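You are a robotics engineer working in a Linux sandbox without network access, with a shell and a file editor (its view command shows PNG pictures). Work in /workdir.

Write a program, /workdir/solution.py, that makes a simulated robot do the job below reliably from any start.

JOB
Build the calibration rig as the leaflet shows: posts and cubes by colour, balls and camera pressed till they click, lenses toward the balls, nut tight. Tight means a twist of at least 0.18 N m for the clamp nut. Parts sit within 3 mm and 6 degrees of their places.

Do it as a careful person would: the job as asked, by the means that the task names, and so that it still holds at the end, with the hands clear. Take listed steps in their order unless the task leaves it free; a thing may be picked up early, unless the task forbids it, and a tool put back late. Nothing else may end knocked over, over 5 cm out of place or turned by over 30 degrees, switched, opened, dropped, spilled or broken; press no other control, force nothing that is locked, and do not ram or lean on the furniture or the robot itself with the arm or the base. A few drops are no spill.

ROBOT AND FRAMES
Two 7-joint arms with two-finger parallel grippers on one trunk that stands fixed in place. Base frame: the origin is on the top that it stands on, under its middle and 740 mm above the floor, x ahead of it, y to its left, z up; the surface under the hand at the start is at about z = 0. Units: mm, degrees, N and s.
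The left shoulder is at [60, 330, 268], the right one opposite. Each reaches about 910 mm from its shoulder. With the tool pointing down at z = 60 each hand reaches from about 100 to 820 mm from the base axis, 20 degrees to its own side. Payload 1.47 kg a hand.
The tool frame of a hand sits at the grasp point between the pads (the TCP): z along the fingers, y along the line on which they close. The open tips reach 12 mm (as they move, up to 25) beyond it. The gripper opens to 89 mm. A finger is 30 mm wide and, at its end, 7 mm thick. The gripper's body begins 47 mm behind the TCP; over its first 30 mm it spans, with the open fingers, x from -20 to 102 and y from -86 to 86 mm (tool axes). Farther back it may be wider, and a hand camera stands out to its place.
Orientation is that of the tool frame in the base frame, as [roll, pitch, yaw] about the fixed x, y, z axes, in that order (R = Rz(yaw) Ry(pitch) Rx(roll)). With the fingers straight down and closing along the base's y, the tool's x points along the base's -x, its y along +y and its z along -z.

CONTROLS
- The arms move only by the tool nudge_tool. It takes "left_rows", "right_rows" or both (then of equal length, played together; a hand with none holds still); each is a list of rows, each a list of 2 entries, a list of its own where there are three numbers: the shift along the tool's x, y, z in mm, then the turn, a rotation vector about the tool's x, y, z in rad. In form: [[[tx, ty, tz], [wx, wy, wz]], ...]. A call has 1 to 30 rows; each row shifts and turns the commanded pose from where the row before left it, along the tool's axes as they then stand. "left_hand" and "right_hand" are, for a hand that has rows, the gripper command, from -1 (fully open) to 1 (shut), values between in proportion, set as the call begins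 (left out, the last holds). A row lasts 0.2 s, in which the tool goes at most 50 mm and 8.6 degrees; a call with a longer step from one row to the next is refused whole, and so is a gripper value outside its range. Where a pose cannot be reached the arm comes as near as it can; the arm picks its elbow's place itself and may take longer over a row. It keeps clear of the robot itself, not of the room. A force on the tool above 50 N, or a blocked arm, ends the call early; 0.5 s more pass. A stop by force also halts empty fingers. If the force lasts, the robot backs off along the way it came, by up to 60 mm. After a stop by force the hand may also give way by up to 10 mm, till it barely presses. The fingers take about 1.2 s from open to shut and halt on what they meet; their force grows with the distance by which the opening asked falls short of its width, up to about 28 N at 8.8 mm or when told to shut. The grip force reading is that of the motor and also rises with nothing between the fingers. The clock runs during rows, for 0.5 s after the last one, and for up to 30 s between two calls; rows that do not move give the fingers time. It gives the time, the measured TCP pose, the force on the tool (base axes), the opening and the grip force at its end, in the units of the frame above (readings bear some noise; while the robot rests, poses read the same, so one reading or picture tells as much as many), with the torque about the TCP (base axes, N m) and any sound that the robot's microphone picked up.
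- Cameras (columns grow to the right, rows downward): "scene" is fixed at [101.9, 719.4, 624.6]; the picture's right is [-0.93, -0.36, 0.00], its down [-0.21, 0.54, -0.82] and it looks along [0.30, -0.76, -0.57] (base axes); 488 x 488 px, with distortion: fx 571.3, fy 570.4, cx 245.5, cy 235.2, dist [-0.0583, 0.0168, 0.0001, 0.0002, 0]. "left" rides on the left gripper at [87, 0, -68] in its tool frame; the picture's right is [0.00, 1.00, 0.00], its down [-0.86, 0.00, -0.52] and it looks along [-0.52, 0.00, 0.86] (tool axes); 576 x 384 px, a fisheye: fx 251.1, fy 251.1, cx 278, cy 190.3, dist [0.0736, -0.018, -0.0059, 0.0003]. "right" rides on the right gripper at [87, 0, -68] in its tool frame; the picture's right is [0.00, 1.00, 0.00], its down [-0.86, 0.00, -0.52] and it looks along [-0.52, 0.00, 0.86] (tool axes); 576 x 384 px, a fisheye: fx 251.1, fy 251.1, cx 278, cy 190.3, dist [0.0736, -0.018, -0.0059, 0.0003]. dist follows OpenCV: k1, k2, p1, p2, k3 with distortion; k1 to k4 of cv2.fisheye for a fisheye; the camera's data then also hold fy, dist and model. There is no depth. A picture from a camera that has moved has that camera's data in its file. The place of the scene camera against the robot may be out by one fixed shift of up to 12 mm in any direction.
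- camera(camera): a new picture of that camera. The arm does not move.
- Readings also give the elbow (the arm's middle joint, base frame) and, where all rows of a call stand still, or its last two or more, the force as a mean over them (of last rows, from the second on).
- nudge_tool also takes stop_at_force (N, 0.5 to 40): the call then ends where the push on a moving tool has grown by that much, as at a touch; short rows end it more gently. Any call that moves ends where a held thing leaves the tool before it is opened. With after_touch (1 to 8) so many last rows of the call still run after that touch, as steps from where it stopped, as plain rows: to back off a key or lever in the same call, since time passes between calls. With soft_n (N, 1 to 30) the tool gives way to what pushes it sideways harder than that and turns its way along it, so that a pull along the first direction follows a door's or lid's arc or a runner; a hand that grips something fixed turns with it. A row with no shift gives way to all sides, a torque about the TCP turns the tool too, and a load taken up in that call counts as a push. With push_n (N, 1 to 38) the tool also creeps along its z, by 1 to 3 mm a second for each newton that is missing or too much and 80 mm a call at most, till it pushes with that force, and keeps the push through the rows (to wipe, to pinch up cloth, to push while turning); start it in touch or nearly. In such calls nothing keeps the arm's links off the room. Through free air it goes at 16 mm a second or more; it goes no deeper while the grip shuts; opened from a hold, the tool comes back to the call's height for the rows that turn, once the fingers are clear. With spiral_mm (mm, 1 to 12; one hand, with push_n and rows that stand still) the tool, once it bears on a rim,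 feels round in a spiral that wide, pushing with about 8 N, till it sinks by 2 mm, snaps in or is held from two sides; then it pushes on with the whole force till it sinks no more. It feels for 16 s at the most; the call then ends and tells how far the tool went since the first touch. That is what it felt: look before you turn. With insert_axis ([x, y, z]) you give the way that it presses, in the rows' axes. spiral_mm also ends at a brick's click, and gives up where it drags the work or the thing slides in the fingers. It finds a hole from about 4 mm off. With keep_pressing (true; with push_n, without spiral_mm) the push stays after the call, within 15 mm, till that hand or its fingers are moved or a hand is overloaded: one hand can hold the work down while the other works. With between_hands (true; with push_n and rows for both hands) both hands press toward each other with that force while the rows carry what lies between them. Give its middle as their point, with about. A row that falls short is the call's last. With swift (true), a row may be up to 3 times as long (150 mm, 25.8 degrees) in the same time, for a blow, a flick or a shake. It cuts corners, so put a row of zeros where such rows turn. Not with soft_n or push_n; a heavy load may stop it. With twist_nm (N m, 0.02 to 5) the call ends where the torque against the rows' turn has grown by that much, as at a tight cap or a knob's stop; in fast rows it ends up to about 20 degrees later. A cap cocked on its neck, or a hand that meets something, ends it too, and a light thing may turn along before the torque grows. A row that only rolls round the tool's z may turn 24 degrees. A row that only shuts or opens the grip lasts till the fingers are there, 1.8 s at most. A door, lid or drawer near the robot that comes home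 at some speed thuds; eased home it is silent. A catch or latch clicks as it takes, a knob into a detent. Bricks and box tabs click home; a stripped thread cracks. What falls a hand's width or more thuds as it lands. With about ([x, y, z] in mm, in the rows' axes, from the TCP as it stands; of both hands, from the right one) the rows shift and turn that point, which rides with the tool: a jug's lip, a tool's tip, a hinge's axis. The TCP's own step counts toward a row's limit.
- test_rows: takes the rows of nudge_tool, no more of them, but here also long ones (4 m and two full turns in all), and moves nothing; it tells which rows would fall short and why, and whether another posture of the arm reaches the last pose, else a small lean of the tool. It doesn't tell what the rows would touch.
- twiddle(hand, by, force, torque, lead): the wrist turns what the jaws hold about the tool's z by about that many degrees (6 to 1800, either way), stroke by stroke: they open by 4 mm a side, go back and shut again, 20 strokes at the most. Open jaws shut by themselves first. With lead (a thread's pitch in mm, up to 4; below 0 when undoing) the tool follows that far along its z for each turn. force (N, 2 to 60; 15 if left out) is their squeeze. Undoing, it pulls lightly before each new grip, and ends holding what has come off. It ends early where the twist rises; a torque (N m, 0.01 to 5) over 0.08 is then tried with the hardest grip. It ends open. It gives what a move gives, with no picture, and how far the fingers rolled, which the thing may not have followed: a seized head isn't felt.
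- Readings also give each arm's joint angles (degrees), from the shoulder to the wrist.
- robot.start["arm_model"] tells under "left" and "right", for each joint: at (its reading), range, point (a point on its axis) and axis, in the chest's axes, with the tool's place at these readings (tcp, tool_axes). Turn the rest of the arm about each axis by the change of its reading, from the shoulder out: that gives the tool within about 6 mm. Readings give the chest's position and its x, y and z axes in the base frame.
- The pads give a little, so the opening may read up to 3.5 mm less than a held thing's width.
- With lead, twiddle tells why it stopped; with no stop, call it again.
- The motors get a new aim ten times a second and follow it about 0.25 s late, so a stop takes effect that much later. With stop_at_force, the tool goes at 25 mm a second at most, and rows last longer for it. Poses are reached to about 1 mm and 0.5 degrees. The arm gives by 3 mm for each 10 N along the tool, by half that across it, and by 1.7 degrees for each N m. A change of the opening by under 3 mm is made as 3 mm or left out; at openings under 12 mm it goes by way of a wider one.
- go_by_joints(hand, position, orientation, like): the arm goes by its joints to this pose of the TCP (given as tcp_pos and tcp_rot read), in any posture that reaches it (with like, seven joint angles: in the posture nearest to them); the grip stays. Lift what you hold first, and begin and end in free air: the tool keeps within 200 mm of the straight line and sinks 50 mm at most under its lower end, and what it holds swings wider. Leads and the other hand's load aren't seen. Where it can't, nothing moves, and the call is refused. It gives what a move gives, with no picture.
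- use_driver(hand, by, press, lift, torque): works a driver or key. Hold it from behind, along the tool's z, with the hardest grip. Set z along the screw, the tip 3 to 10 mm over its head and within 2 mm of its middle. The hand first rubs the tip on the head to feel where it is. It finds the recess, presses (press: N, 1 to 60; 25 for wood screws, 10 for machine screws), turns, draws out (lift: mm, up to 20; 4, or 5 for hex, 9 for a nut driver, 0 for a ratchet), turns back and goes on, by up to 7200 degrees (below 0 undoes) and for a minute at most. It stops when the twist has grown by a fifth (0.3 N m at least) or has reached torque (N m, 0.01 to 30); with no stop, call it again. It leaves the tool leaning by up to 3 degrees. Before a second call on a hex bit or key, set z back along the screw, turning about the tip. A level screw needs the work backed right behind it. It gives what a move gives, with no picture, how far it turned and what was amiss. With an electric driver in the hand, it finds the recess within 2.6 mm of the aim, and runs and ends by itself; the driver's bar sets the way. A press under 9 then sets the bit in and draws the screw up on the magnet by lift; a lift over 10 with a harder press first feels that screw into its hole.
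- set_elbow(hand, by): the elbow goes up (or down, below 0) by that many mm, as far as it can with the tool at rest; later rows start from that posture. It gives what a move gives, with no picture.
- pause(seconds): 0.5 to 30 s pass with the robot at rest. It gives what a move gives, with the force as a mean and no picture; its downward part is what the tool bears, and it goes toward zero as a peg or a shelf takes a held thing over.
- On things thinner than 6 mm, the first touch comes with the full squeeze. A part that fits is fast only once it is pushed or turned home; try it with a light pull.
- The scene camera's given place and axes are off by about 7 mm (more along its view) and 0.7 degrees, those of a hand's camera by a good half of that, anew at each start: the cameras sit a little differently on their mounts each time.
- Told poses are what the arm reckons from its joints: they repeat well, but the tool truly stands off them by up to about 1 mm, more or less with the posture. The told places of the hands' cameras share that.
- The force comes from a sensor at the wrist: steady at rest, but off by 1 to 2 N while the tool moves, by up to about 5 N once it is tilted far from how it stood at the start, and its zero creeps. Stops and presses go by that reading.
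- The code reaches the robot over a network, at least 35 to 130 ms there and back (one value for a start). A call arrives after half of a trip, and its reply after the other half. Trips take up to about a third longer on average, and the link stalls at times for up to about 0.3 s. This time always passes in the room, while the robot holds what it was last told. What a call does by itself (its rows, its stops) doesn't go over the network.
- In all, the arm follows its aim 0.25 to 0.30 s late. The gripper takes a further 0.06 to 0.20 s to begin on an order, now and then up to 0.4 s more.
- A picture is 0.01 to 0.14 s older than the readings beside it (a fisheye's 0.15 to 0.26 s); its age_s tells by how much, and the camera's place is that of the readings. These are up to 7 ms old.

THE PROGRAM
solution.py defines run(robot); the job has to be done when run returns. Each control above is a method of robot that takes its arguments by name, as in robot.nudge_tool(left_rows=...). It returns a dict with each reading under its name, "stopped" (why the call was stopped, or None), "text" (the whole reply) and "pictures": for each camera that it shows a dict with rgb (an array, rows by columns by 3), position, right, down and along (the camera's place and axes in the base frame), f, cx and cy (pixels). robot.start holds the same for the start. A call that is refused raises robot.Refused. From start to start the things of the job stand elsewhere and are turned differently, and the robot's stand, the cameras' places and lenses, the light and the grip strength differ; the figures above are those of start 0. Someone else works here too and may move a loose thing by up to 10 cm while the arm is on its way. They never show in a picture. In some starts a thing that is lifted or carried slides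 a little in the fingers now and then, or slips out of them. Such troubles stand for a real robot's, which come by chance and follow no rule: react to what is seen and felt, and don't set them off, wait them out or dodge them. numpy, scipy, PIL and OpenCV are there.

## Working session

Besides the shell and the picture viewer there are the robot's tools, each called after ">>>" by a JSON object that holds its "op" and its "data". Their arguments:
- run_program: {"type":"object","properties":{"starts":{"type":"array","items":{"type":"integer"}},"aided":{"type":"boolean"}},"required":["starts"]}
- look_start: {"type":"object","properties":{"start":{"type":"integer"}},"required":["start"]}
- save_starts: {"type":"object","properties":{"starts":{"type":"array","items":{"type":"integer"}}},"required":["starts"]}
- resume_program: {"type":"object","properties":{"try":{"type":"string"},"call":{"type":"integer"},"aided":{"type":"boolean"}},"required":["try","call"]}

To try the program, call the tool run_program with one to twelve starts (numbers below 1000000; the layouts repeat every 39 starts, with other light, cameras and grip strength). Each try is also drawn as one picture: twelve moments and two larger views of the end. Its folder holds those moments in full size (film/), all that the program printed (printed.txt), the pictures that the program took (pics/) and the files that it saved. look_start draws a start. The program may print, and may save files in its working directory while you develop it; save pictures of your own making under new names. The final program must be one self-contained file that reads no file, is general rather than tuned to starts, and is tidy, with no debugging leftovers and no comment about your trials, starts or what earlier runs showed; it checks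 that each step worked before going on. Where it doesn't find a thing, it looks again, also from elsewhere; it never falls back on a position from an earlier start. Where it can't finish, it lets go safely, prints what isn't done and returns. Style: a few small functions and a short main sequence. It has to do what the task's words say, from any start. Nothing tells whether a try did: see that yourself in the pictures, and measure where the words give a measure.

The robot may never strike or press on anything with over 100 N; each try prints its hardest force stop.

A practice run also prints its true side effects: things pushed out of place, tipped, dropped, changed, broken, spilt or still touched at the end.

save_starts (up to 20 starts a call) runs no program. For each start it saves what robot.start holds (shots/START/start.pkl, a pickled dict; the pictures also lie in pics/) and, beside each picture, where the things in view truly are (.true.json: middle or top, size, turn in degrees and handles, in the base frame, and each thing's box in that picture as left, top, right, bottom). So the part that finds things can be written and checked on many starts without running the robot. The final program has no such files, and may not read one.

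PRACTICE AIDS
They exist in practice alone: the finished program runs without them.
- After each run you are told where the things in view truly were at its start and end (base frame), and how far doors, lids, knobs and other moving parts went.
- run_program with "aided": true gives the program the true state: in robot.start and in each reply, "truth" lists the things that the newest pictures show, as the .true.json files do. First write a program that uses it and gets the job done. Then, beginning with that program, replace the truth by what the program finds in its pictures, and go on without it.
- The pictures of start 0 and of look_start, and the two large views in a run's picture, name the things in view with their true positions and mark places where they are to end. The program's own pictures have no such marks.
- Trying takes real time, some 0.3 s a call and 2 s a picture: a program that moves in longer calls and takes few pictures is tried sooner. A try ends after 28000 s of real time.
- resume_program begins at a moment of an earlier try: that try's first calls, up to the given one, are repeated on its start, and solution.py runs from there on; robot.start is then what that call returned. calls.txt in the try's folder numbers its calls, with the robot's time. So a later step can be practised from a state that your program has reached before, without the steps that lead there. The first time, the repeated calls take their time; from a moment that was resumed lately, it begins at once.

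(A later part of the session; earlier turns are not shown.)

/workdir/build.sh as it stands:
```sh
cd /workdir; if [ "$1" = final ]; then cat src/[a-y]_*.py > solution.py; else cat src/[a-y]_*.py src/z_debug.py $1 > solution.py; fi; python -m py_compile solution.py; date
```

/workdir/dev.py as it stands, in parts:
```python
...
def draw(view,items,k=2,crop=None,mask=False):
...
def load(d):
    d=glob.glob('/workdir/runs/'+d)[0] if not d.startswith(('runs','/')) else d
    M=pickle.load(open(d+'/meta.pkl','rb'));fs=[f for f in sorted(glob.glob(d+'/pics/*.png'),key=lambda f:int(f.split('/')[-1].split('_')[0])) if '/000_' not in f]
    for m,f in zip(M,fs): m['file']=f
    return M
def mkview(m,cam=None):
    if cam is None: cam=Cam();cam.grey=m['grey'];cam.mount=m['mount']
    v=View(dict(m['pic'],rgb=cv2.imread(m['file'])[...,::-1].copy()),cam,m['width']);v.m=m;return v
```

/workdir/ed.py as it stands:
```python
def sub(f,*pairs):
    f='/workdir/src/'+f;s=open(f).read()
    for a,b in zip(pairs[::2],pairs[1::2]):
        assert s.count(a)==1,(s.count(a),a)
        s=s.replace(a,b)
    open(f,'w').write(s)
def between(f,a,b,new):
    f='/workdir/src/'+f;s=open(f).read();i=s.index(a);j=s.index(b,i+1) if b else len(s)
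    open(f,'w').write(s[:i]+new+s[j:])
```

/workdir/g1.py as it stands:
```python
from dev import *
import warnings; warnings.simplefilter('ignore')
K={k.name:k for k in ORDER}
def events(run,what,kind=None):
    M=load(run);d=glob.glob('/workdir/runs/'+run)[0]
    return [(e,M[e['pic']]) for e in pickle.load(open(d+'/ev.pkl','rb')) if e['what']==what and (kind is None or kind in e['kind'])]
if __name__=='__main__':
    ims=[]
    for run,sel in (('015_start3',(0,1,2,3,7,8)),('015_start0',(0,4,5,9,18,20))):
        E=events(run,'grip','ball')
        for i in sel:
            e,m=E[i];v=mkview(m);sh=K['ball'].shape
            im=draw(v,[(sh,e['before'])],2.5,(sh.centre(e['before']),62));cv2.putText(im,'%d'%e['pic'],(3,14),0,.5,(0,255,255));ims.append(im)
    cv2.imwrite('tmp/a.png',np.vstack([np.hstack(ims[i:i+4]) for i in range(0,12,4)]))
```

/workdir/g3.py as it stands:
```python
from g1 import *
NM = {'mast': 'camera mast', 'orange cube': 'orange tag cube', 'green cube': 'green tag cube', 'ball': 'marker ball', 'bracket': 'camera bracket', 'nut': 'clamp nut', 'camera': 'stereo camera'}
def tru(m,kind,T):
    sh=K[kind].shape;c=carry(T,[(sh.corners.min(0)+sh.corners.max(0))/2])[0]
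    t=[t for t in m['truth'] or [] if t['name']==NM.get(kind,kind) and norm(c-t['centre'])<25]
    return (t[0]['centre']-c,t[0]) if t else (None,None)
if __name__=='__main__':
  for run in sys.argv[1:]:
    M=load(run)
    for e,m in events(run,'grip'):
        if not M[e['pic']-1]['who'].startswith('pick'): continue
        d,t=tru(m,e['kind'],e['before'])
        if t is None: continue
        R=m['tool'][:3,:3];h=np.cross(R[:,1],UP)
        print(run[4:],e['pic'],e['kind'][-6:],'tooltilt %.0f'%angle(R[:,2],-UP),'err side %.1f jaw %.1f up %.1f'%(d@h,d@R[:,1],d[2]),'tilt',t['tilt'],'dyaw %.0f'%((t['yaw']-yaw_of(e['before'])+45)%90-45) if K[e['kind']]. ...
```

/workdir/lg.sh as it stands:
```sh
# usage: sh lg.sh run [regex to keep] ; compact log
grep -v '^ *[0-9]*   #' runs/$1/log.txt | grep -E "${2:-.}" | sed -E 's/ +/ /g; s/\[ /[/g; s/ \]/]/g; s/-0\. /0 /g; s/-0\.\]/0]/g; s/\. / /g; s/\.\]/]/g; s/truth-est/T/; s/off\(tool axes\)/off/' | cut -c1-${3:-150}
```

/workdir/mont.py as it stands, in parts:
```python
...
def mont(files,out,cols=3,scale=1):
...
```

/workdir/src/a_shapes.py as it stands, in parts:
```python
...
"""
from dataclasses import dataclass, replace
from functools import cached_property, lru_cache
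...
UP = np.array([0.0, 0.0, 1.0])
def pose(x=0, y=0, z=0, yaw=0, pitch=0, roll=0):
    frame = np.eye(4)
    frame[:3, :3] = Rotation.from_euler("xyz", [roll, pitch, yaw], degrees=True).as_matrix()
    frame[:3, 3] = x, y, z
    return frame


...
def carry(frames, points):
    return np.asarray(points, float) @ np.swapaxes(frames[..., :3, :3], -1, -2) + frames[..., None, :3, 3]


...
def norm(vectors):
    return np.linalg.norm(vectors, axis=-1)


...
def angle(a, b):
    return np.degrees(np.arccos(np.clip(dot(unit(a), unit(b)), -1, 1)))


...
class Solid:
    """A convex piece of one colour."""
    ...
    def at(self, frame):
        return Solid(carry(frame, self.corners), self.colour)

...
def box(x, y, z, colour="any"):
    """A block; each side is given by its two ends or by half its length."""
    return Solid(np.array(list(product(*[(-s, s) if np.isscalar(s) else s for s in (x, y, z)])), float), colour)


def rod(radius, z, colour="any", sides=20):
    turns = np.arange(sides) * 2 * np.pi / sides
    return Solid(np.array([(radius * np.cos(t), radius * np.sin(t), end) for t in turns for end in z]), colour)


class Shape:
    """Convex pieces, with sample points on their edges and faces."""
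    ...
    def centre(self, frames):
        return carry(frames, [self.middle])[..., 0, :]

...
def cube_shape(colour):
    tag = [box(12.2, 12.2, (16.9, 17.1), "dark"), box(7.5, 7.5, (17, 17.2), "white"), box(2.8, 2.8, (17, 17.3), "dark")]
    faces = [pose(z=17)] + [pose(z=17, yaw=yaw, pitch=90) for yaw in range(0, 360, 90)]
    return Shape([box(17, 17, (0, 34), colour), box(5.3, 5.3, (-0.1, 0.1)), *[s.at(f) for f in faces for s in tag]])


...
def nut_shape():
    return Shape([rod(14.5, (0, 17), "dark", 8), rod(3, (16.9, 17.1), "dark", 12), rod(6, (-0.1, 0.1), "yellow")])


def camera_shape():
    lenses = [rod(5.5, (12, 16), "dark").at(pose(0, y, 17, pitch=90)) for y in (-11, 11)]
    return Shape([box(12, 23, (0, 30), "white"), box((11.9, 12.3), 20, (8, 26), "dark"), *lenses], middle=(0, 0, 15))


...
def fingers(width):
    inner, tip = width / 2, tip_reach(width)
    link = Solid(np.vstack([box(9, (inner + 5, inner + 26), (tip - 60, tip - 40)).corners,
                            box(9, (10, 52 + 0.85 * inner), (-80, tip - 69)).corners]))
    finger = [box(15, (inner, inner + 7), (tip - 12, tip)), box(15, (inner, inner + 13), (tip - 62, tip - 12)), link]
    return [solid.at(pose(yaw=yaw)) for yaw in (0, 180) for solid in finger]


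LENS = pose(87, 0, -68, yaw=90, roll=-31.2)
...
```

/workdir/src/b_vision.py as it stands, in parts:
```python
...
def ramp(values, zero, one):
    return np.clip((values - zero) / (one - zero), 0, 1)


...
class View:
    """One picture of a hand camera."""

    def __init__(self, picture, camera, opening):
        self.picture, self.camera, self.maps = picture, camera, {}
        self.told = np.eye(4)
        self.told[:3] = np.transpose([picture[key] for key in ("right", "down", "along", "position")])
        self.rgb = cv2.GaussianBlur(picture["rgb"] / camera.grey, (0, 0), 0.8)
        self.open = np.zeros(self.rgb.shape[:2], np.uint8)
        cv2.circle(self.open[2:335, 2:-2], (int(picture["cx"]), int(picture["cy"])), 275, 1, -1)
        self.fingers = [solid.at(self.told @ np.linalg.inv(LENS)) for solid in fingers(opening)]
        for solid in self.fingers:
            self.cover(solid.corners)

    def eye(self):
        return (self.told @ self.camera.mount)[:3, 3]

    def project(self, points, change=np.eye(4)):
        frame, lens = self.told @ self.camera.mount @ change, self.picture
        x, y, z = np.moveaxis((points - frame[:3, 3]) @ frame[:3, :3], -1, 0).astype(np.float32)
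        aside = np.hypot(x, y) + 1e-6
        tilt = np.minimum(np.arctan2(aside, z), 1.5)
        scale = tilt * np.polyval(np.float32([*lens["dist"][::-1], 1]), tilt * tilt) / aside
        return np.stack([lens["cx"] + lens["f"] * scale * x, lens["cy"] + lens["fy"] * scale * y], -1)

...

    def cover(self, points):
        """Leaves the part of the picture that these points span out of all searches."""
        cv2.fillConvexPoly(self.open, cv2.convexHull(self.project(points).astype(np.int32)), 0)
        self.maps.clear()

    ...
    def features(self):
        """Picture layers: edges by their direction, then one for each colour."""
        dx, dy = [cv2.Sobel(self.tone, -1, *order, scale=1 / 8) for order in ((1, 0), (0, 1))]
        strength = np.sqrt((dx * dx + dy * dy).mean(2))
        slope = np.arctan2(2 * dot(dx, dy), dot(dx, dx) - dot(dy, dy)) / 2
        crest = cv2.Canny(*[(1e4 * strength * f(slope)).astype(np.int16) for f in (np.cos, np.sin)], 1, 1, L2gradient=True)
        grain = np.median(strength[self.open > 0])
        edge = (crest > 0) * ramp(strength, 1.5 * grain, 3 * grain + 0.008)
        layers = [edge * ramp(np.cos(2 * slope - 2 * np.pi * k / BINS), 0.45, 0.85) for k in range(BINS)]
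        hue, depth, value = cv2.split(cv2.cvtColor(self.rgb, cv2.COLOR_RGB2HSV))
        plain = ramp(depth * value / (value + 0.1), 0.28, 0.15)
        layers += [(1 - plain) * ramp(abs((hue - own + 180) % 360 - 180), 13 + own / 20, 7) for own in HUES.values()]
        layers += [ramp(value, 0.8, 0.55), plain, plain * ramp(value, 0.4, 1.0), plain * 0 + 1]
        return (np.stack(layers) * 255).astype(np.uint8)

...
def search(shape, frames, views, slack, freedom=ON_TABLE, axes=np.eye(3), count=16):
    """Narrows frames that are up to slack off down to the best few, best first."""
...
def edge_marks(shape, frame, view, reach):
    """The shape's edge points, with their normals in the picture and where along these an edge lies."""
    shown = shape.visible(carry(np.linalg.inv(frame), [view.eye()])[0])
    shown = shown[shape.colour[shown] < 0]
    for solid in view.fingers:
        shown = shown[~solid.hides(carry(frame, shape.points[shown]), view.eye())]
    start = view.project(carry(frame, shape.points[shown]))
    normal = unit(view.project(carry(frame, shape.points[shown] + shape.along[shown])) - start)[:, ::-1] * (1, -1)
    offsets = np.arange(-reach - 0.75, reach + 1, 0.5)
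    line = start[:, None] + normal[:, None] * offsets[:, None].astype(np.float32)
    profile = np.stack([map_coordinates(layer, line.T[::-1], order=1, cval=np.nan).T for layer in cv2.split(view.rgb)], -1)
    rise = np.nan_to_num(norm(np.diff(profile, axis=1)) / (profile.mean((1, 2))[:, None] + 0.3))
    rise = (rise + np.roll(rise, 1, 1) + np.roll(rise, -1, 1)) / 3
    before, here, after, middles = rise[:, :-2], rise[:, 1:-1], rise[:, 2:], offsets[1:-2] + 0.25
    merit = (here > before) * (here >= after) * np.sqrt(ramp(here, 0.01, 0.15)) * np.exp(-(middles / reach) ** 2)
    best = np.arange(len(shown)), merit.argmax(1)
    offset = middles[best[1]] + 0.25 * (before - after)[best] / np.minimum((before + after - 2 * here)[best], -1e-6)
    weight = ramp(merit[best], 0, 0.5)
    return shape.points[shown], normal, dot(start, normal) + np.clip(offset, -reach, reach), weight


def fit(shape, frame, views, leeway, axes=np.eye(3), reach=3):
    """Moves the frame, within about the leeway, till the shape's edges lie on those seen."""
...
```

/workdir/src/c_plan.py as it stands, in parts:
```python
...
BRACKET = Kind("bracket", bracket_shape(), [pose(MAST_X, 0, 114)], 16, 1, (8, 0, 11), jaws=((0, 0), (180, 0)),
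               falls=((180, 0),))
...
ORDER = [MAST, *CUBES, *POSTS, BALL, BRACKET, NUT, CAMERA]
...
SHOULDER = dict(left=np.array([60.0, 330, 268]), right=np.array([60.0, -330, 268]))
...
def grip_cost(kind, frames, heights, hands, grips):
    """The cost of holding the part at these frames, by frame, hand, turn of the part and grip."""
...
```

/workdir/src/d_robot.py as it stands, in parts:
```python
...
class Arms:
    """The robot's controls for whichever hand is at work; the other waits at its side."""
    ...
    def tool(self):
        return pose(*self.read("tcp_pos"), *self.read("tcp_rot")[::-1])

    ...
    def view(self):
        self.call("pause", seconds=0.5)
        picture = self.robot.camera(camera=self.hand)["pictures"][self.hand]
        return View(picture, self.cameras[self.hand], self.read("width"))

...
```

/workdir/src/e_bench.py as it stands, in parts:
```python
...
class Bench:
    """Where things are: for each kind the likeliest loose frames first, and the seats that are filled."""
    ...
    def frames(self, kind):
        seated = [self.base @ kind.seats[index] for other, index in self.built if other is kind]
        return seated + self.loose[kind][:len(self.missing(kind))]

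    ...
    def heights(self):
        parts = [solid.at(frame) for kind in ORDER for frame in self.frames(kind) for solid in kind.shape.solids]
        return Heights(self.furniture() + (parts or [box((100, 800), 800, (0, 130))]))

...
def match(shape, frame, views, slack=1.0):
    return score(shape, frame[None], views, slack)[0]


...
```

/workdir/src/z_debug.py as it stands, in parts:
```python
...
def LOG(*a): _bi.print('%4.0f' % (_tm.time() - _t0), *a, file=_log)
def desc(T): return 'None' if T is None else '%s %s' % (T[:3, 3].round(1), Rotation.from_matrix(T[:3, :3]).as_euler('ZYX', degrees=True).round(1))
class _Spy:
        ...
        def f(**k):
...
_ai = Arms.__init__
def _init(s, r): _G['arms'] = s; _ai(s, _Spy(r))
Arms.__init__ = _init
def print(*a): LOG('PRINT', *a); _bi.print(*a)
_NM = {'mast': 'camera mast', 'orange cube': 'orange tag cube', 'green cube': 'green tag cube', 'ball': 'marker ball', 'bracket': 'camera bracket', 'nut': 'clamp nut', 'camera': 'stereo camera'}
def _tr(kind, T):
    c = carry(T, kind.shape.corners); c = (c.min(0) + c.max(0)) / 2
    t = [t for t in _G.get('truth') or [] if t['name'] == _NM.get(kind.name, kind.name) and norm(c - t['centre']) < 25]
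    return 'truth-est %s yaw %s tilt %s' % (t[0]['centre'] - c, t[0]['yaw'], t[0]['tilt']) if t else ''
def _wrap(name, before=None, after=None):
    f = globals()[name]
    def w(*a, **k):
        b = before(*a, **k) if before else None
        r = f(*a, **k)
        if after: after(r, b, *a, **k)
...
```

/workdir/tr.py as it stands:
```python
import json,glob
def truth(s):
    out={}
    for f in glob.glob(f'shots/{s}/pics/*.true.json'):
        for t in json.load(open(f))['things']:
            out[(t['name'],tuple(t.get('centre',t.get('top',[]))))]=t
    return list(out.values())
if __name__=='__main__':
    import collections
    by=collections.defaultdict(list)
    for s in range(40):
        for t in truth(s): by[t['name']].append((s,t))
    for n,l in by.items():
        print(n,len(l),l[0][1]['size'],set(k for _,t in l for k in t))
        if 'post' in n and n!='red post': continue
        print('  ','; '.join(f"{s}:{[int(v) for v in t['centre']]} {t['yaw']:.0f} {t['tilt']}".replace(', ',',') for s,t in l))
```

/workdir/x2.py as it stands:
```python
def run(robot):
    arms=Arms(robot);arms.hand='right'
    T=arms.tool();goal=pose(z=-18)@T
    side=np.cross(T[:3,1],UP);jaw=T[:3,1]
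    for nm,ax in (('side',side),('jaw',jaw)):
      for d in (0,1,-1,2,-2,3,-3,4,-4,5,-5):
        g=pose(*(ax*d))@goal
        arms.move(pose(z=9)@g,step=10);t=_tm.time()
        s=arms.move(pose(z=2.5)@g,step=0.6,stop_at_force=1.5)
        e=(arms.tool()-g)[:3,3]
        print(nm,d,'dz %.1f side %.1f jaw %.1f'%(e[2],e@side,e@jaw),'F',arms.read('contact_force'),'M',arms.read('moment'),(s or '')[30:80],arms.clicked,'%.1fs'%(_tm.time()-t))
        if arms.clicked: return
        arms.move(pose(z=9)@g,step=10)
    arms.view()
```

```bash
cd /workdir && python - <<'E'
from ed import *
sub('z_debug.py',"def _init(s, r): _G['arms'] = s; _ai(s, _Spy(r))",
"""def _init(s, r):
    _G['arms'] = s
    for h in SHOULDER: r.start.setdefault('pictures', {}).setdefault(h, dict(rgb=np.full((384, 576, 3), 128)))
    _ai(s, _Spy(r))
def _restore(robot, blob):
    import base64
    st = _pk.loads(base64.b64decode(blob)); arms, bench = Arms(robot), Bench(); K = {k.name: k for k in ORDER}
    arms.hand = st['hand']
    for h, (g, m) in st['cams'].items(): arms.cameras[h].grey, arms.cameras[h].mount = g, m
    bench.base, bench.leaflet, bench.fixtures = st['base'], st['leaflet'], [Solid(c) for c in st['fix']]
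    bench.loose = {K[k]: v for k, v in st['loose'].items()}; bench.built = [(K[k], i) for k, i in st['built']]
    return arms, bench
import warnings; warnings.filterwarnings('ignore', 'Gimbal')""",
"def print(*a): LOG('PRINT', *a); _bi.print(*a)","def print(*a):\n    LOG('PRINT', *a)\n    if 'done' in str(a[0]).lower(): _bi.print(*a)")
E
cat > res.py <<'E'
# python res.py RUN KIND INDEX -> tmp/state.py with BLOB of the bench state at that install event
import pickle,base64,sys
run,kind,idx=sys.argv[1],sys.argv[2],int(sys.argv[3])
e=[e for e in pickle.load(open(f'/workdir/runs/{run}/ev.pkl','rb')) if e['what']=='install' and e['kind']==kind and e['index']==idx][0]
open('/workdir/tmp/state.py','w').write('BLOB=%r\n'%base64.b64encode(pickle.dumps(e['state'])));print('call',e['state']['call'])
E
sh build.sh x2.py
```

```text
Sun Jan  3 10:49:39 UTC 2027
```

>>> {"op": "resume_program", "data": {"try": "015_start3", "call": 938}}

```text
start 3: the program ran to its end; ended at 1941 s after 68 calls; force stops 0; side effects: rig ball5 is still touched; picture: runs/017_start3/film.png
truly, at the start (base frame, mm): rig base middle [455.0, -55.0, 17.0], turned -89.0 degrees; red post middle [392.0, -342.0, 29.0], turned -90.0 degrees; yellow post middle [392.0, -238.0, 39.0], turned -90.0 degrees; blue post middle [448.0, -290.0, 49.0], turned -90.0 degrees; red post middle [392.0, -290.0, 29.0], turned -90.0 degrees; blue post middle [448.0, -342.0, 49.0], turned -90.0 degrees; yellow post middle [448.0, -238.0, 39.0], turned -90.0 degrees; green tag cube middle [246.0, 176.0, 17.0], turned -88.0 degrees; orange tag cube middle [327.0, 286.0, 17.0], turned 168.0 degrees; camera mast middle [460.0, 170.0, 66.0], turned -90.0 degrees; camera bracket middle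 [172.0, 30.0, 9.0], turned 125.0 degrees; marker ball middle [150.0, -260.0, 11.0], turned -127.0 degrees; marker ball middle [272.0, -290.0, 19.0], turned -90.0 degrees; marker ball middle [180.0, -321.0, 11.0], turned -14.0 degrees; marker ball middle [328.0, -238.0, 19.0], turned -90.0 degrees; marker ball middle [353.0, -324.0, 13.0], turned 85.0 degrees
truly, at the end (base frame, mm): rig base middle [455.0, -55.0, 17.0], turned -89.0 degrees; red post middle [496.0, -168.0, 38.0], turned -33.0 degrees; yellow post middle [397.0, -101.0, 48.0], turned -10.0 degrees; blue post middle [416.0, -169.0, 58.0], turned -86.0 degrees; red post middle [396.0, -32.0, 38.0], turned -11.0 degrees; blue post middle [513.0, -100.0, 58.0], turned -88.0 degrees; yellow post middle [512.0, -29.0, 48.0], turned 17.0 degrees; green tag cube middle [280.0, 196.0, 17.0], turned -135.0 degrees; orange tag cube middle [280.0, -61.0, 17.0], turned 90.0 degrees; camera mast middle [453.0, 52.0, 75.0], turned -89.0 degrees; camera bracket middle [172.0, 30.0, 9.0], turned 125.0 degrees; marker ball middle [150.0, -260.0, 11.0], turned -127.0 degrees; marker ball middle [272.0, -290.0, 19.0], turned -90.0 degrees; marker ball middle [180.0, -321.0, 11.0], turned -14.0 degrees; marker ball middle [328.0, -238.0, 19.0], turned -90.0 degrees; marker ball middle [353.0, -324.0, 13.0], turned 85.0 degrees
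```

```bash
cd /workdir && sh lg.sh 017_start3 PRINT 200
```

```text
 6 PRINT side 0 dz 1.5 side 0.3 jaw 0.7 F [-0.7, 1.1, -0.9] M [-0.03, -0.05, -0.08] False 4.4s
 12 PRINT side 1 dz 2.5 side 0.3 jaw 0.4 F [-0.7, 0.9, -1.3] M [0.03, -0.05, -0.08] False 4.1s
 19 PRINT side -1 dz 2.9 side -0.4 jaw 0.1 F [-0.7, 0.9, -1.1] M [0.02, -0.05, -0.09] False 4.5s
 24 PRINT side 2 dz 6.8 side 0.3 jaw 0.1 F [-0.7, 1.0, -0.6] M [0.01, -0.06, -0.08] the force on the tool changed by as much as was a False 2.2s
 31 PRINT side -2 dz 1.6 side 0.7 jaw 0.9 F [-0.3, 1.3, -0.9] M [-0.01, -0.02, -0.05] False 4.8s
 36 PRINT side 3 dz 6.8 side -0.2 jaw -0.8 F [-0.7, 1.0, -0.5] M [0.01, -0.05, -0.08] the force on the tool changed by as much as was a False 2.8s
 41 PRINT side -3 dz 7.1 side 0.8 jaw -0.6 F [-0.5, 1.2, -0.6] M [-0.01, -0.03, -0.06] the force on the tool changed by as much as was a False 2.5s
 46 PRINT side 4 dz 6.8 side -0.0 jaw -0.9 F [-0.8, 1.3, -0.6] M [-0.02, -0.06, -0.09] the force on the tool changed by as much as was a False 2.6s
 50 PRINT side -4 dz 7.1 side -0.2 jaw 0.2 F [-0.7, 1.2, -0.9] M [0.02, -0.05, -0.08] the force on the tool changed by as much as was a False 2.3s
 55 PRINT side 5 dz 6.8 side -0.1 jaw -0.5 F [-0.7, 1.2, -0.8] M [0.02, -0.05, -0.08] the force on the tool changed by as much as was a False 2.5s
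 60 PRINT side -5 dz 7.2 side 1.0 jaw -0.3 F [-0.8, 0.8, -0.8] M [0.04, -0.06, -0.09] the force on the tool changed by as much as was a False 2.3s
 66 PRINT jaw 0 dz 3.3 side 0.2 jaw -0.1 F [-0.7, 1.0, -1.5] M [0.03, -0.05, -0.07] False 4.0s
 70 PRINT jaw 1 dz 6.9 side 0.2 jaw -0.2 F [-0.9, 1.3, -0.8] M [-0.04, -0.08, -0.11] the force on the tool changed by as much as was a False 2.2s
 77 PRINT jaw -1 dz 2.0 side -0.7 jaw -0.6 F [-0.6, 1.3, -1.3] M [-0.01, -0.04, -0.07] False 4.6s
 82 PRINT jaw 2 dz 6.8 side 0.3 jaw 0.2 F [-0.8, 0.9, -0.8] M [0.05, -0.07, -0.09] the force on the tool changed by as much as was a False 2.5s
 85 PRINT jaw -2 dz 6.9 side 0.7 jaw 0.3 F [-0.5, 1.3, -0.9] M [0.0, -0.03, -0.06] the force on the tool changed by as much as was a False 2.0s
 89 PRINT jaw 3 dz 6.9 side 0.1 jaw 0.1 F [-0.7, 1.0, -0.7] M [0.04, -0.05, -0.08] the force on the tool changed by as much as was a False 1.9s
 94 PRINT jaw -3 dz 6.8 side 0.1 jaw -0.7 F [-0.7, 0.9, -0.9] M [0.05, -0.04, -0.08] the force on the tool changed by as much as was a False 2.3s
 99 PRINT jaw 4 dz 6.9 side 0.3 jaw -0.1 F [-0.7, 0.9, -0.9] M [0.08, -0.05, -0.07] the force on the tool changed by as much as was a False 2.8s
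 103 PRINT jaw -4 dz 7.2 side -0.1 jaw 0.5 F [-0.5, 1.1, -1.3] M [0.04, -0.03, -0.06] the force on the tool changed by as much as was a False 2.1s
 107 PRINT jaw 5 dz 7.0 side 0.2 jaw -0.4 F [-0.9, 1.1, -1.1] M [0.05, -0.07, -0.1] the force on the tool changed by as much as was a False 1.9s
 112 PRINT jaw -5 dz 6.8 side 0.5 jaw 0.4 F [-0.6, 1.1, -0.9] M [0.04, -0.04, -0.06] the force on the tool changed by as much as was a False 2.1s
```

```bash
cd /workdir && cat >> g1.py <<'E'
def mkbench(st):
    b=Bench();b.base,b.leaflet,b.fixtures=st['base'],st['leaflet'],[Solid(c) for c in st['fix']]
    b.loose={K[k]:list(v) for k,v in st['loose'].items()};b.built=[(K[k],i) for k,i in st['built']];return b
E
cat t9.py | head -50; sh lg.sh 015_start18 'PRINT|INSTALL|SEEN cam|SEEN nut|SEEN bra' | sed -n '/INSTALL red post 1/,$p' | cut -c6-110 | uniq -c | awk '!/^ *[0-9]+ SEEN/ || (n++ %5==0)' | uniq -f1 | head -50
```

```text
from t8 import *
s,b,V,T=getviews(sys.argv[1]);ims=[]
def tframe(kind,t):
    F=pose(yaw=t['yaw']-90,pitch=t['tilt']) if kind is BALL else pose(yaw=t['yaw'])
    c=carry(F,kind.shape.corners);F[:3,3]=np.array(t['centre'])-(c.min(0)+c.max(0))/2;return F
for kind in [MAST,CUBES[0],POSTS[2],BALL,BRACKET,NUT,CAMERA]:
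    for t in [t for t in T if t['name']==NM.get(kind.name,kind.name)][:4 if kind is BALL else 1]:
        F=tframe(kind,t);c=kind.shape.centre(F);W=sorted([v for v in V if v.shows(c)],key=lambda v:norm(v.eye()-c))[:4]
        F=search(kind.shape,F[None],W,2,np.array([1,1,.5,0,0,1]))[0]
        print(kind.name,len([v for v in V if v.shows(c)]),[(int(norm(v.eye()-c)),round(float(view_score(kind.shape,F[None],v,.7)[0][0]),2)) for v in W])
        for v in (W*4)[:4]:
            u=v.project(c);e=cv2.getRectSubPix(v.features[:8].max(0),(54,54),tuple(map(float,u.round())))
            ims+=[draw(v,[(kind.shape,F)],4,(c,27)),cv2.resize(cv2.cvtColor(e,cv2.COLOR_GRAY2BGR),(216,216),interpolation=0)]
mont(ims,'tmp/a.png',8,.8)
      1 INSTALL red post 1 call 1014
      1 INSTALL ball 0 call 1190
      1 INSTALL ball 1 call 1378
      1 INSTALL ball 2 call 1412
      1 INSTALL ball 3 call 1442
      1 INSTALL ball 4 call 1474
      1 INSTALL ball 5 call 1506
      2 PRINT ball: it isn't there
      1 PRINT ball: it has moved
      1 PRINT ball: the arm didn't get there: out of reach
      1 PRINT ball: it has moved
      1 INSTALL bracket 0 call 1968
      1 SEEN bracket [311.2 338.3 0.1] [8.6 0 0] 0.81 T [0 -0.4 -0.2] yaw 9.0 tilt 0
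      1 PRINT bracket: no grip reaches it
      1 SEEN bracket [311.1 338.2 0.1] [8 0 0] 0.79 T [0.1 -0.2 -0.1] yaw 9.0 tilt 0
      1 PRINT bracket: no grip reaches it
      1 SEEN bracket [311.2 338.4 0.5] [8.7 0 0] 0.80 T [0 -0.6 -0.5] yaw 9.0 tilt 0
      1 PRINT bracket: no grip reaches it
      1 INSTALL nut 0 call 2064
      1 INSTALL camera 0 call 2108
      1 SEEN camera [309.5 -12.3 -0.8] [-89.7 0 0] 0.26 
      1 SEEN camera [310.8 -13.9 30] [-46 0 180] 0.34 
      1 PRINT camera: no grip reaches it
      1 PRINT Not done: ['orange cube', 'ball', 'bracket', 'camera']
```

```bash
cd /workdir && cat > g2.py <<'E'
from g1 import *
for run in ('015_start18','015_start0'):
    e,m=events(run,'seen','bracket')[0];b=mkbench(e['state']);F=b.loose[BRACKET].pop(0);H=b.heights()
    print(desc(b.base),desc(b.leaflet))
    c=grip_cost(BRACKET,np.array([F,b.base@BRACKET.seats[0]]),H,['left','right'],BRACKET.grips)
    print(np.isfinite(c).sum((2,3)), [(k.name,f[:3,3].round()) for k in ORDER for f in b.frames(k) if norm(f[:2,3]-F[:2,3])<120])
E
OMP_NUM_THREADS=1 python g2.py; python -c "
from tr import *
import collections
print(collections.Counter(t['name'] for s in range(39) for t in truth(s)))"; cat t8.py | head -30
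```

```text
[460.5  37.5   0.3] ypr [-84.6   0.    0. ] [590.3  49.6  -5.9] ypr [-0.9  0.   0. ]
[[  0   0]
 [234 156]] [('bracket', array([307., 369.,   0.]))]
[299.6 -12.9  -0.7] ypr [-16.3   0.    0. ] [561.3  58.4  -0.9] ypr [-1.9  0.   0. ]
[[  0   0]
 [200 180]] [('bracket', array([150., 186.,   0.]))]
Counter({'marker ball': 195, 'red post': 78, 'yellow post': 78, 'blue post': 78, 'rig base': 39, 'orange tag cube': 39, 'camera mast': 39, 'camera bracket': 39, 'green tag cube': 37, 'clamp nut': 1, 'stereo camera': 1})
from dev import *
from tr import truth
NM={'mast':'camera mast','orange cube':'orange tag cube','green cube':'green tag cube','ball':'marker ball','bracket':'camera bracket','nut':'clamp nut','camera':'stereo camera'}
def alltruth(s,M):
    out={}
    for t in truth(s)+[t for m in M for t in (m['truth'] or [])]: out[(t['name'],tuple(np.round(np.array(t['centre'])/3)))]=t
    return list(out.values())
def getviews(d):
    s=int(d.split('start')[1]);M=[m for m in load(d) if 'calib' in m['who'] or 'scan' in m['who']][:16];T=alltruth(s,M)
    tb=[x for x in T if x['name']=='rig base'][0];b=Bench();b.base=pose(*tb['centre'][:2],0,tb['yaw']);V=[]
    st=pickle.load(open(f'shots/{s}/start.pkl','rb'))['pictures']['left'];b.leaflet=find_large(LEAFLET,[View(st,Camera(st),89)],(550,0,0),400)
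    for h in SHOULDER:
        ms=[m for m in M if m['hand']==h];cam=Cam();cam.grey=ms[0]['grey'];cam.mount=np.eye(4)
        W=[mkview(m,cam) for m in ms];solve_calibration(b,W);V+=W
    for v in V: v.cover(carry(b.leaflet @ pose(z=5, yaw=-90, roll=60), list(product((-210, 210), (0, 150, 300), [0]))))
    return s,b,V,T
def report(kind,P,V,T):
    tt=[t for t in T if t['name']==NM.get(kind.name,kind.name)];o=[];hit=set()
    for p in P:
        d=[norm(p.centre()-t['centre']) for t in tt] or [99];k=int(np.argmin(d));sc=score(kind.shape,p.frame[None],V)[0]
        if d[k]<8:
            hit.add(k);x='%.2f'%sc
            if kind is BALL:
                e=angle(p.frame[:3,2],pose(yaw=tt[k]['yaw']-90,pitch=tt[k]['tilt'])[:3,2]);x+='(%d)'%e if e>15 else ''
            elif kind.symmetry<ROUND:
                q=360/kind.symmetry;e=(yaw_of(p.frame)-tt[k]['yaw']+q/2)%q-q/2;x+='(%d)'%e if abs(e)>4 else ''
        else: x='%.2f!%s'%(sc,p.centre().astype(int))
        o.append(x)
    return kind.name[:8]+' '+' '.join(o)+''.join(' MISS%s'%t['centre'] for k,t in enumerate(tt) if k not in hit)
if __name__=='__main__':
```

```bash
cd /workdir && cat > g2.py <<'E'
from g1 import *
ims=[]
def add(run,what,kind,i,back=0,r=42):
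    e,m=events(run,what,kind)[i];m=load(run)[e['pic']-back];v=mkview(m);sh=K[e['kind']].shape;F=e['frame']
    r=sh.radius*1.25*251/norm(v.eye()-sh.centre(F));k=155/r
    im=draw(v,[(sh,F)],k,(sh.centre(F),r));cv2.putText(im,'%s %d'%(run[9:],e['pic']-back),(3,14),0,.5,(0,255,255));ims.append(cv2.resize(im,(310,310)))
add('015_start3','seen','camera',0);add('015_start3','seen','camera',0,1);add('015_start0','seen','camera',0);add('015_start0','seen','camera',0,1)
add('015_start18','seen','camera',0);add('015_start18','seen','camera',0,1);add('015_start3','grip','camera',0);add('015_start0','grip','camera',0)
add('015_start3','seen','nut',0);add('015_start3','grip','nut',0);add('015_start3','seen','orange',8);add('015_start3','seen','orange',9)
mont(ims,'tmp/a.png',4)
E
OMP_NUM_THREADS=1 python g2.py
```

```text
(no output)
```

View /workdir/tmp/a.png

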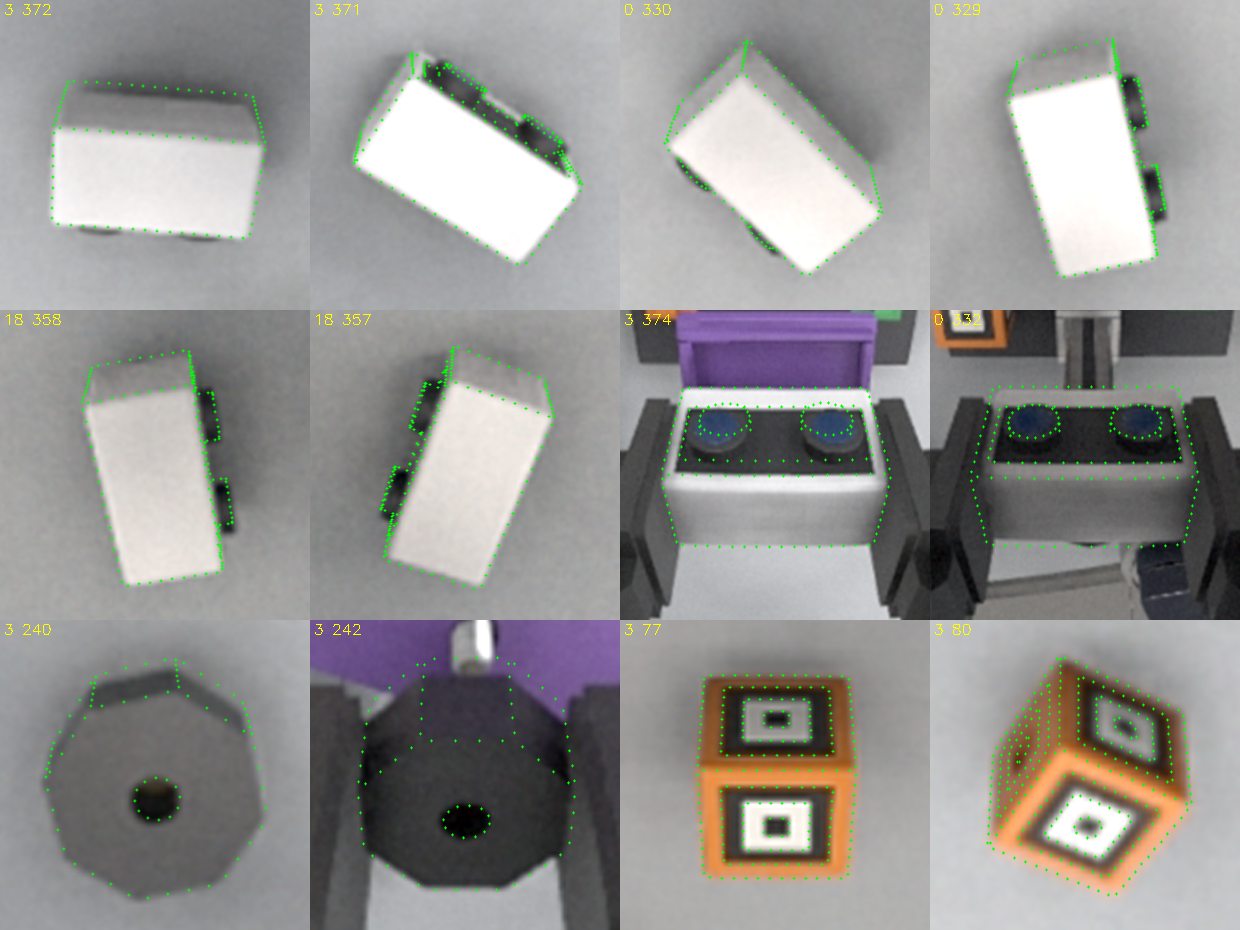

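```bash
cd /workdir && python - <<'E'
from ed import *
sub('a_shapes.py','box(7.5, 7.5, (17, 17.2), "white")','box(7.5, 7.5, (17, 17.2), "grey")',
 'Shape([rod(14.5, (0, 17), "dark", 8), rod(3, (16.9, 17.1), "dark", 12), rod(6, (-0.1, 0.1), "yellow")])',
 'Shape([rod(14.5, (4, 17), "dark", 8), rod(3, (16.9, 17.1), "dark", 12), rod(6, (0, 4), sides=12)])',
 'for y in (-11, 11)]','for y in (-12, 12)]',
 'from dataclasses import','from contextlib import suppress\nfrom dataclasses import')
sub('b_vision.py','def __init__(self, picture, camera, opening):\n        self.picture, self.camera, self.maps = picture, camera, {}',
 'def __init__(self, picture, camera, opening, shaded=False):\n        self.picture, self.camera, self.shaded, self.maps = picture, camera, shaded, {}',
 '"""One picture of a hand camera."""','"""One picture of a hand camera; in the hand\'s own shade, white may look dark."""',
 'plain * ramp(value, 0.4, 1.0)','plain * ramp(value + self.shaded, 0.35, 0.75)',
 '''        self.fingers = [solid.at(self.told @ np.linalg.inv(LENS)) for solid in fingers(opening)]
        for solid in self.fingers:
            self.cover(solid.corners)
''','''        self.blinds = []
        self.cover(fingers(opening), self.told @ np.linalg.inv(LENS))
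''',
 '''    def cover(self, points):
        """Leaves the part of the picture that these points span out of all searches."""
        cv2.fillConvexPoly(self.open, cv2.convexHull(self.project(points).astype(np.int32)), 0)
''','''    def cover(self, solids, frame):
        """Leaves out of all searches what these solids hide."""
        for solid in solids:
            self.blinds.append(solid.at(frame))
            cv2.fillConvexPoly(self.open, cv2.convexHull(self.project(self.blinds[-1].corners).astype(np.int32)), 0)
''','for solid in view.fingers:','for solid in view.blinds:')
E
sed -i 's/^def mkview(m,cam=None):/def mkview(m,cam=None,shaded=False):/; s/cam,m\[.width.\]);v.m=m/cam,m["width"],shaded);v.m=m/' dev.py
cat > g4.py <<'E'
from g3 import *
def cg(kind,held,tool,view,lw=.4,rw=20):
    shape,axes=kind.shape,tool[:3,:3]
    pivot=tool.copy();pivot[:3,3]=carry(held,[kind.hold])[0]
    slides=np.array([pose(x,0,z,pitch=p) for x,z,p in product((-3,0,3),(-3,0,3),range(-20,21,4))])
    slid=search(shape,pivot@slides@np.linalg.inv(pivot)@held,[view],1.5,np.array([1,.3,1,0,1,0]),axes)[0]
    opts=[fit(shape,f,[view],np.repeat([lw,rw/shape.radius],3),axes) for f in (held,slid)]
    return opts,[match(shape,f,[view],.5) for f in opts]
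for run in sys.argv[1:]:
    M=load(run)
    for e,m in events(run,'grip'):
        if not M[e['pic']-1]['who'].startswith('pick'): continue
        k=K[e['kind']]
        if 'cube' in k.name and e['pic'] not in (28,35,45,145) or k.name in('nut','camera') and e['pic']%3: continue
        R=m['tool'][:3,:3];h=np.cross(R[:,1],UP);A=np.array([h,R[:,1],UP]);v=mkview(m,shaded=True)
        o,s=cg(k,e['before'],m['tool'],v);out=[]
        for F,sc in zip([e['before']]+o,[match(k.shape,e['before'],[v],.5)]+s):
            d,t=tru(m,e['kind'],F)
            out.append('%.2f %s r%.0f'%(sc,','.join('%.1f'%x for x in (A@d if t else A@(e['before']-F)[:3,3])),angle(F[:3,2],e['before'][:3,2])))
        print(run[9:],e['pic'],e['kind'][-6:],t and t['tilt'],' | '.join(out),'SLID' if s[1]>s[0]+.1 else '')
E
OMP_NUM_THREADS=1 python g4.py 015_start0 015_start3
```

```text
0 19 mast 1 0.29 0.0,-0.6,-0.0 r0 | 0.38 -0.3,-0.6,-0.0 r1 | 0.40 1.2,-0.5,-1.5 r0 
0 28 e cube 92 0.32 3.7,0.7,-1.6 r0 | 0.44 2.9,0.6,-0.8 r0 | 0.45 0.3,0.5,-0.2 r0 
0 35 e cube 0 0.41 -0.9,0.1,0.5 r0 | 0.41 -0.4,0.1,0.3 r0 | 0.55 -0.2,0.3,2.6 r8 SLID
0 95 e post 1 0.51 0.4,0.1,0.7 r0 | 0.57 0.1,0.0,0.3 r0 | 0.56 -1.8,-0.3,2.0 r1 
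0 113 w post 10 0.26 -4.9,-0.2,2.0 r0 | 0.33 -5.1,-0.8,1.8 r1 | 0.55 0.2,-0.1,0.6 r10 SLID
0 118 w post 1 0.40 -0.2,0.6,2.0 r0 | 0.45 -0.6,0.4,1.7 r0 | 0.48 1.8,0.6,-0.8 r2 
0 123 d post 0 0.44 -0.7,0.4,1.7 r0 | 0.44 -0.9,0.1,1.6 r0 | 0.43 1.2,0.1,3.1 r8 
0 128 d post 0 0.23 0.3,-0.1,1.9 r0 | 0.41 -0.2,-0.5,1.2 r1 | 0.42 -2.2,-0.7,2.3 r0 
0 133 ball 5 0.37 -0.4,-0.4,-0.2 r0 | 0.39 0.1,-0.3,-0.5 r0 | 0.55 0.8,-0.2,-2.9 r13 SLID
0 140 ball 1 0.36 -0.1,0.1,-0.4 r0 | 0.48 0.3,-0.3,-0.2 r0 | 0.43 6.2,-0.0,-0.3 r10 
0 150 ball None 0.12 0.0,0.0,0.0 r0 | 0.44 0.1,-0.2,-0.7 r0 | 0.50 -2.5,-0.2,-1.8 r17 
0 158 ball None -0.07 0.0,0.0,0.0 r0 | 0.19 0.1,-0.0,-0.6 r0 | 0.20 -1.5,-0.3,-1.7 r15 
0 178 ball 1 0.03 -1.7,0.4,0.9 r0 | 0.44 -0.5,0.1,0.7 r0 | 0.49 0.3,0.2,-1.8 r11 
0 186 ball 1 0.39 0.2,0.6,-1.1 r0 | 0.39 0.4,0.5,-1.0 r0 | 0.47 3.8,0.3,-1.2 r23 
0 193 ball 1 0.34 0.4,-0.2,-0.9 r0 | 0.39 0.2,-0.2,-1.1 r0 | 0.51 -0.5,-0.2,-4.8 r8 SLID
0 198 ball 10 0.26 0.2,-1.3,0.2 r0 | 0.33 -0.4,-1.1,0.0 r0 | 0.49 1.2,-1.0,-4.1 r15 SLID
0 203 ball 0 0.10 -0.3,0.2,-0.0 r0 | 0.30 0.5,-0.1,0.2 r1 | 0.53 4.0,0.1,-3.3 r4 SLID
0 210 ball 63 -0.12 3.1,-0.2,2.6 r0 | -0.09 3.2,-0.2,2.6 r0 | 0.25 4.7,-0.2,0.4 r21 SLID
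0 223 ball 58 -0.02 -2.2,0.8,3.0 r0 | 0.12 -2.7,0.6,2.3 r0 | 0.29 -0.7,0.8,1.0 r18 SLID
0 233 ball 2 0.16 1.2,0.4,1.1 r0 | 0.37 1.3,0.3,0.4 r0 | 0.39 0.8,0.4,0.2 r13 
0 243 ball 1 0.47 0.7,-0.3,-0.7 r0 | 0.46 0.9,-0.3,-0.6 r0 | 0.32 3.1,-0.3,-0.3 r5 
0 254 ball 1 0.09 -1.2,0.0,-1.0 r0 | 0.40 -0.3,-0.3,-1.0 r0 | 0.44 0.9,-0.4,-3.9 r12 
0 262 ball 0 0.32 0.9,-0.3,-1.3 r0 | 0.38 0.9,-0.6,-1.0 r0 | 0.48 1.5,-0.8,-0.9 r19 SLID
0 273 ball 1 -0.13 -2.1,-0.4,0.1 r0 | 0.48 -0.7,-0.9,-0.1 r0 | 0.53 0.4,-0.9,-0.5 r13 
3 19 mast 0 0.38 0.7,-0.3,-0.1 r0 | 0.47 -0.4,-0.3,-0.5 r0 | 0.42 -0.1,-0.3,-0.9 r0 
3 30 mast 0 0.33 1.0,0.3,0.3 r0 | 0.45 0.1,0.3,0.2 r0 | 0.45 -0.0,0.3,0.3 r0 
3 143 e post 1 0.57 -0.7,-0.5,0.6 r0 | 0.59 -0.9,-0.9,0.6 r0 | 0.59 0.9,-0.8,-1.3 r2 
3 148 e post 0 0.48 -0.2,-0.0,0.9 r0 | 0.51 -0.6,-0.4,0.6 r0 | 0.57 0.2,-0.4,2.4 r9 
3 153 w post 0 0.49 -0.7,-0.0,0.3 r0 | 0.54 -0.4,0.0,0.5 r1 | 0.52 -0.0,0.1,2.3 r9 
3 158 w post 0 0.56 -1.1,-0.1,0.3 r0 | 0.54 -1.2,0.1,0.4 r1 | 0.56 2.1,0.2,0.5 r6 
3 163 d post 0 0.47 -1.2,0.0,0.6 r0 | 0.53 -1.3,-0.2,0.7 r1 | 0.53 -1.7,0.0,5.8 r13 
3 168 d post 0 0.31 -0.1,0.6,1.4 r0 | 0.42 -0.4,0.7,1.0 r0 | 0.44 0.2,0.6,3.2 r16 
3 173 ball None 0.44 0.0,0.0,0.0 r0 | 0.49 -0.0,-0.3,-0.2 r0 | 0.53 4.4,-0.3,-0.6 r12 
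3 181 ball 2 -0.09 -2.8,-0.2,-0.6 r0 | 0.31 -1.0,0.0,-0.5 r0 | 0.57 0.1,-0.1,-4.3 r9 SLID
3 186 ball 1 0.25 -0.3,0.6,-1.7 r0 | 0.40 0.4,0.4,-1.5 r1 | 0.48 0.8,0.4,-3.4 r26 
3 191 ball 1 0.01 -0.3,0.0,-1.5 r0 | 0.45 0.6,0.1,-0.7 r1 | 0.54 1.7,0.1,-1.3 r2 
3 201 ball 2 0.48 2.6,0.0,0.2 r0 | 0.50 2.6,-0.3,0.1 r0 | 0.56 4.4,-0.4,0.2 r11 
3 209 ball 1 0.23 -1.8,0.2,1.6 r0 | 0.18 -1.7,-0.2,1.4 r0 | 0.57 -0.1,-0.2,-3.2 r11 SLID
3 214 ball 1 0.11 -1.6,0.5,0.2 r0 | 0.30 -0.8,0.6,-0.2 r0 | 0.45 -1.3,0.5,-3.0 r9 SLID
3 221 ball 4 0.07 -0.5,0.2,0.1 r0 | 0.59 -0.0,-0.3,-0.8 r0 | 0.53 0.4,-0.3,-0.4 r8 
3 226 racket 0 0.74 -0.2,0.3,-1.5 r0 | 0.77 -0.5,0.3,-1.3 r0 | 0.77 0.0,0.3,-1.6 r1 
3 237 racket 1 0.45 -0.4,-0.0,-0.6 r0 | 0.67 -0.4,0.6,-0.0 r0 | 0.56 0.6,0.2,-1.1 r1 
3 264 nut None 0.57 0.0,0.0,0.0 r0 | 0.55 0.2,0.3,0.3 r1 | 0.53 2.0,0.4,-1.1 r2 
3 297 nut None 0.38 0.0,0.0,0.0 r0 | 0.53 -0.5,0.4,-0.3 r0 | 0.52 0.2,0.5,-1.1 r0 
3 330 nut None 0.50 0.0,0.0,0.0 r0 | 0.61 -0.3,0.4,-0.2 r1 | 0.63 0.6,0.5,-1.0 r1 
3 363 nut None 0.64 0.0,0.0,0.0 r0 | 0.58 -0.0,0.3,0.1 r1 | 0.58 -0.0,0.3,0.1 r1 
3 393 camera None 0.26 0.0,0.0,0.0 r0 | 0.41 -0.9,-0.1,0.0 r1 | 0.38 -0.4,0.2,0.2 r2 
3 414 camera None 0.09 0.0,0.0,0.0 r0 | 0.27 -0.9,0.2,-0.2 r0 | 0.51 -1.3,0.3,0.7 r3 SLID
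3 450 camera None 0.24 0.0,0.0,0.0 r0 | 0.23 -0.4,-0.3,0.1 r0 | 0.28 -1.2,-0.3,1.1 r1 
```

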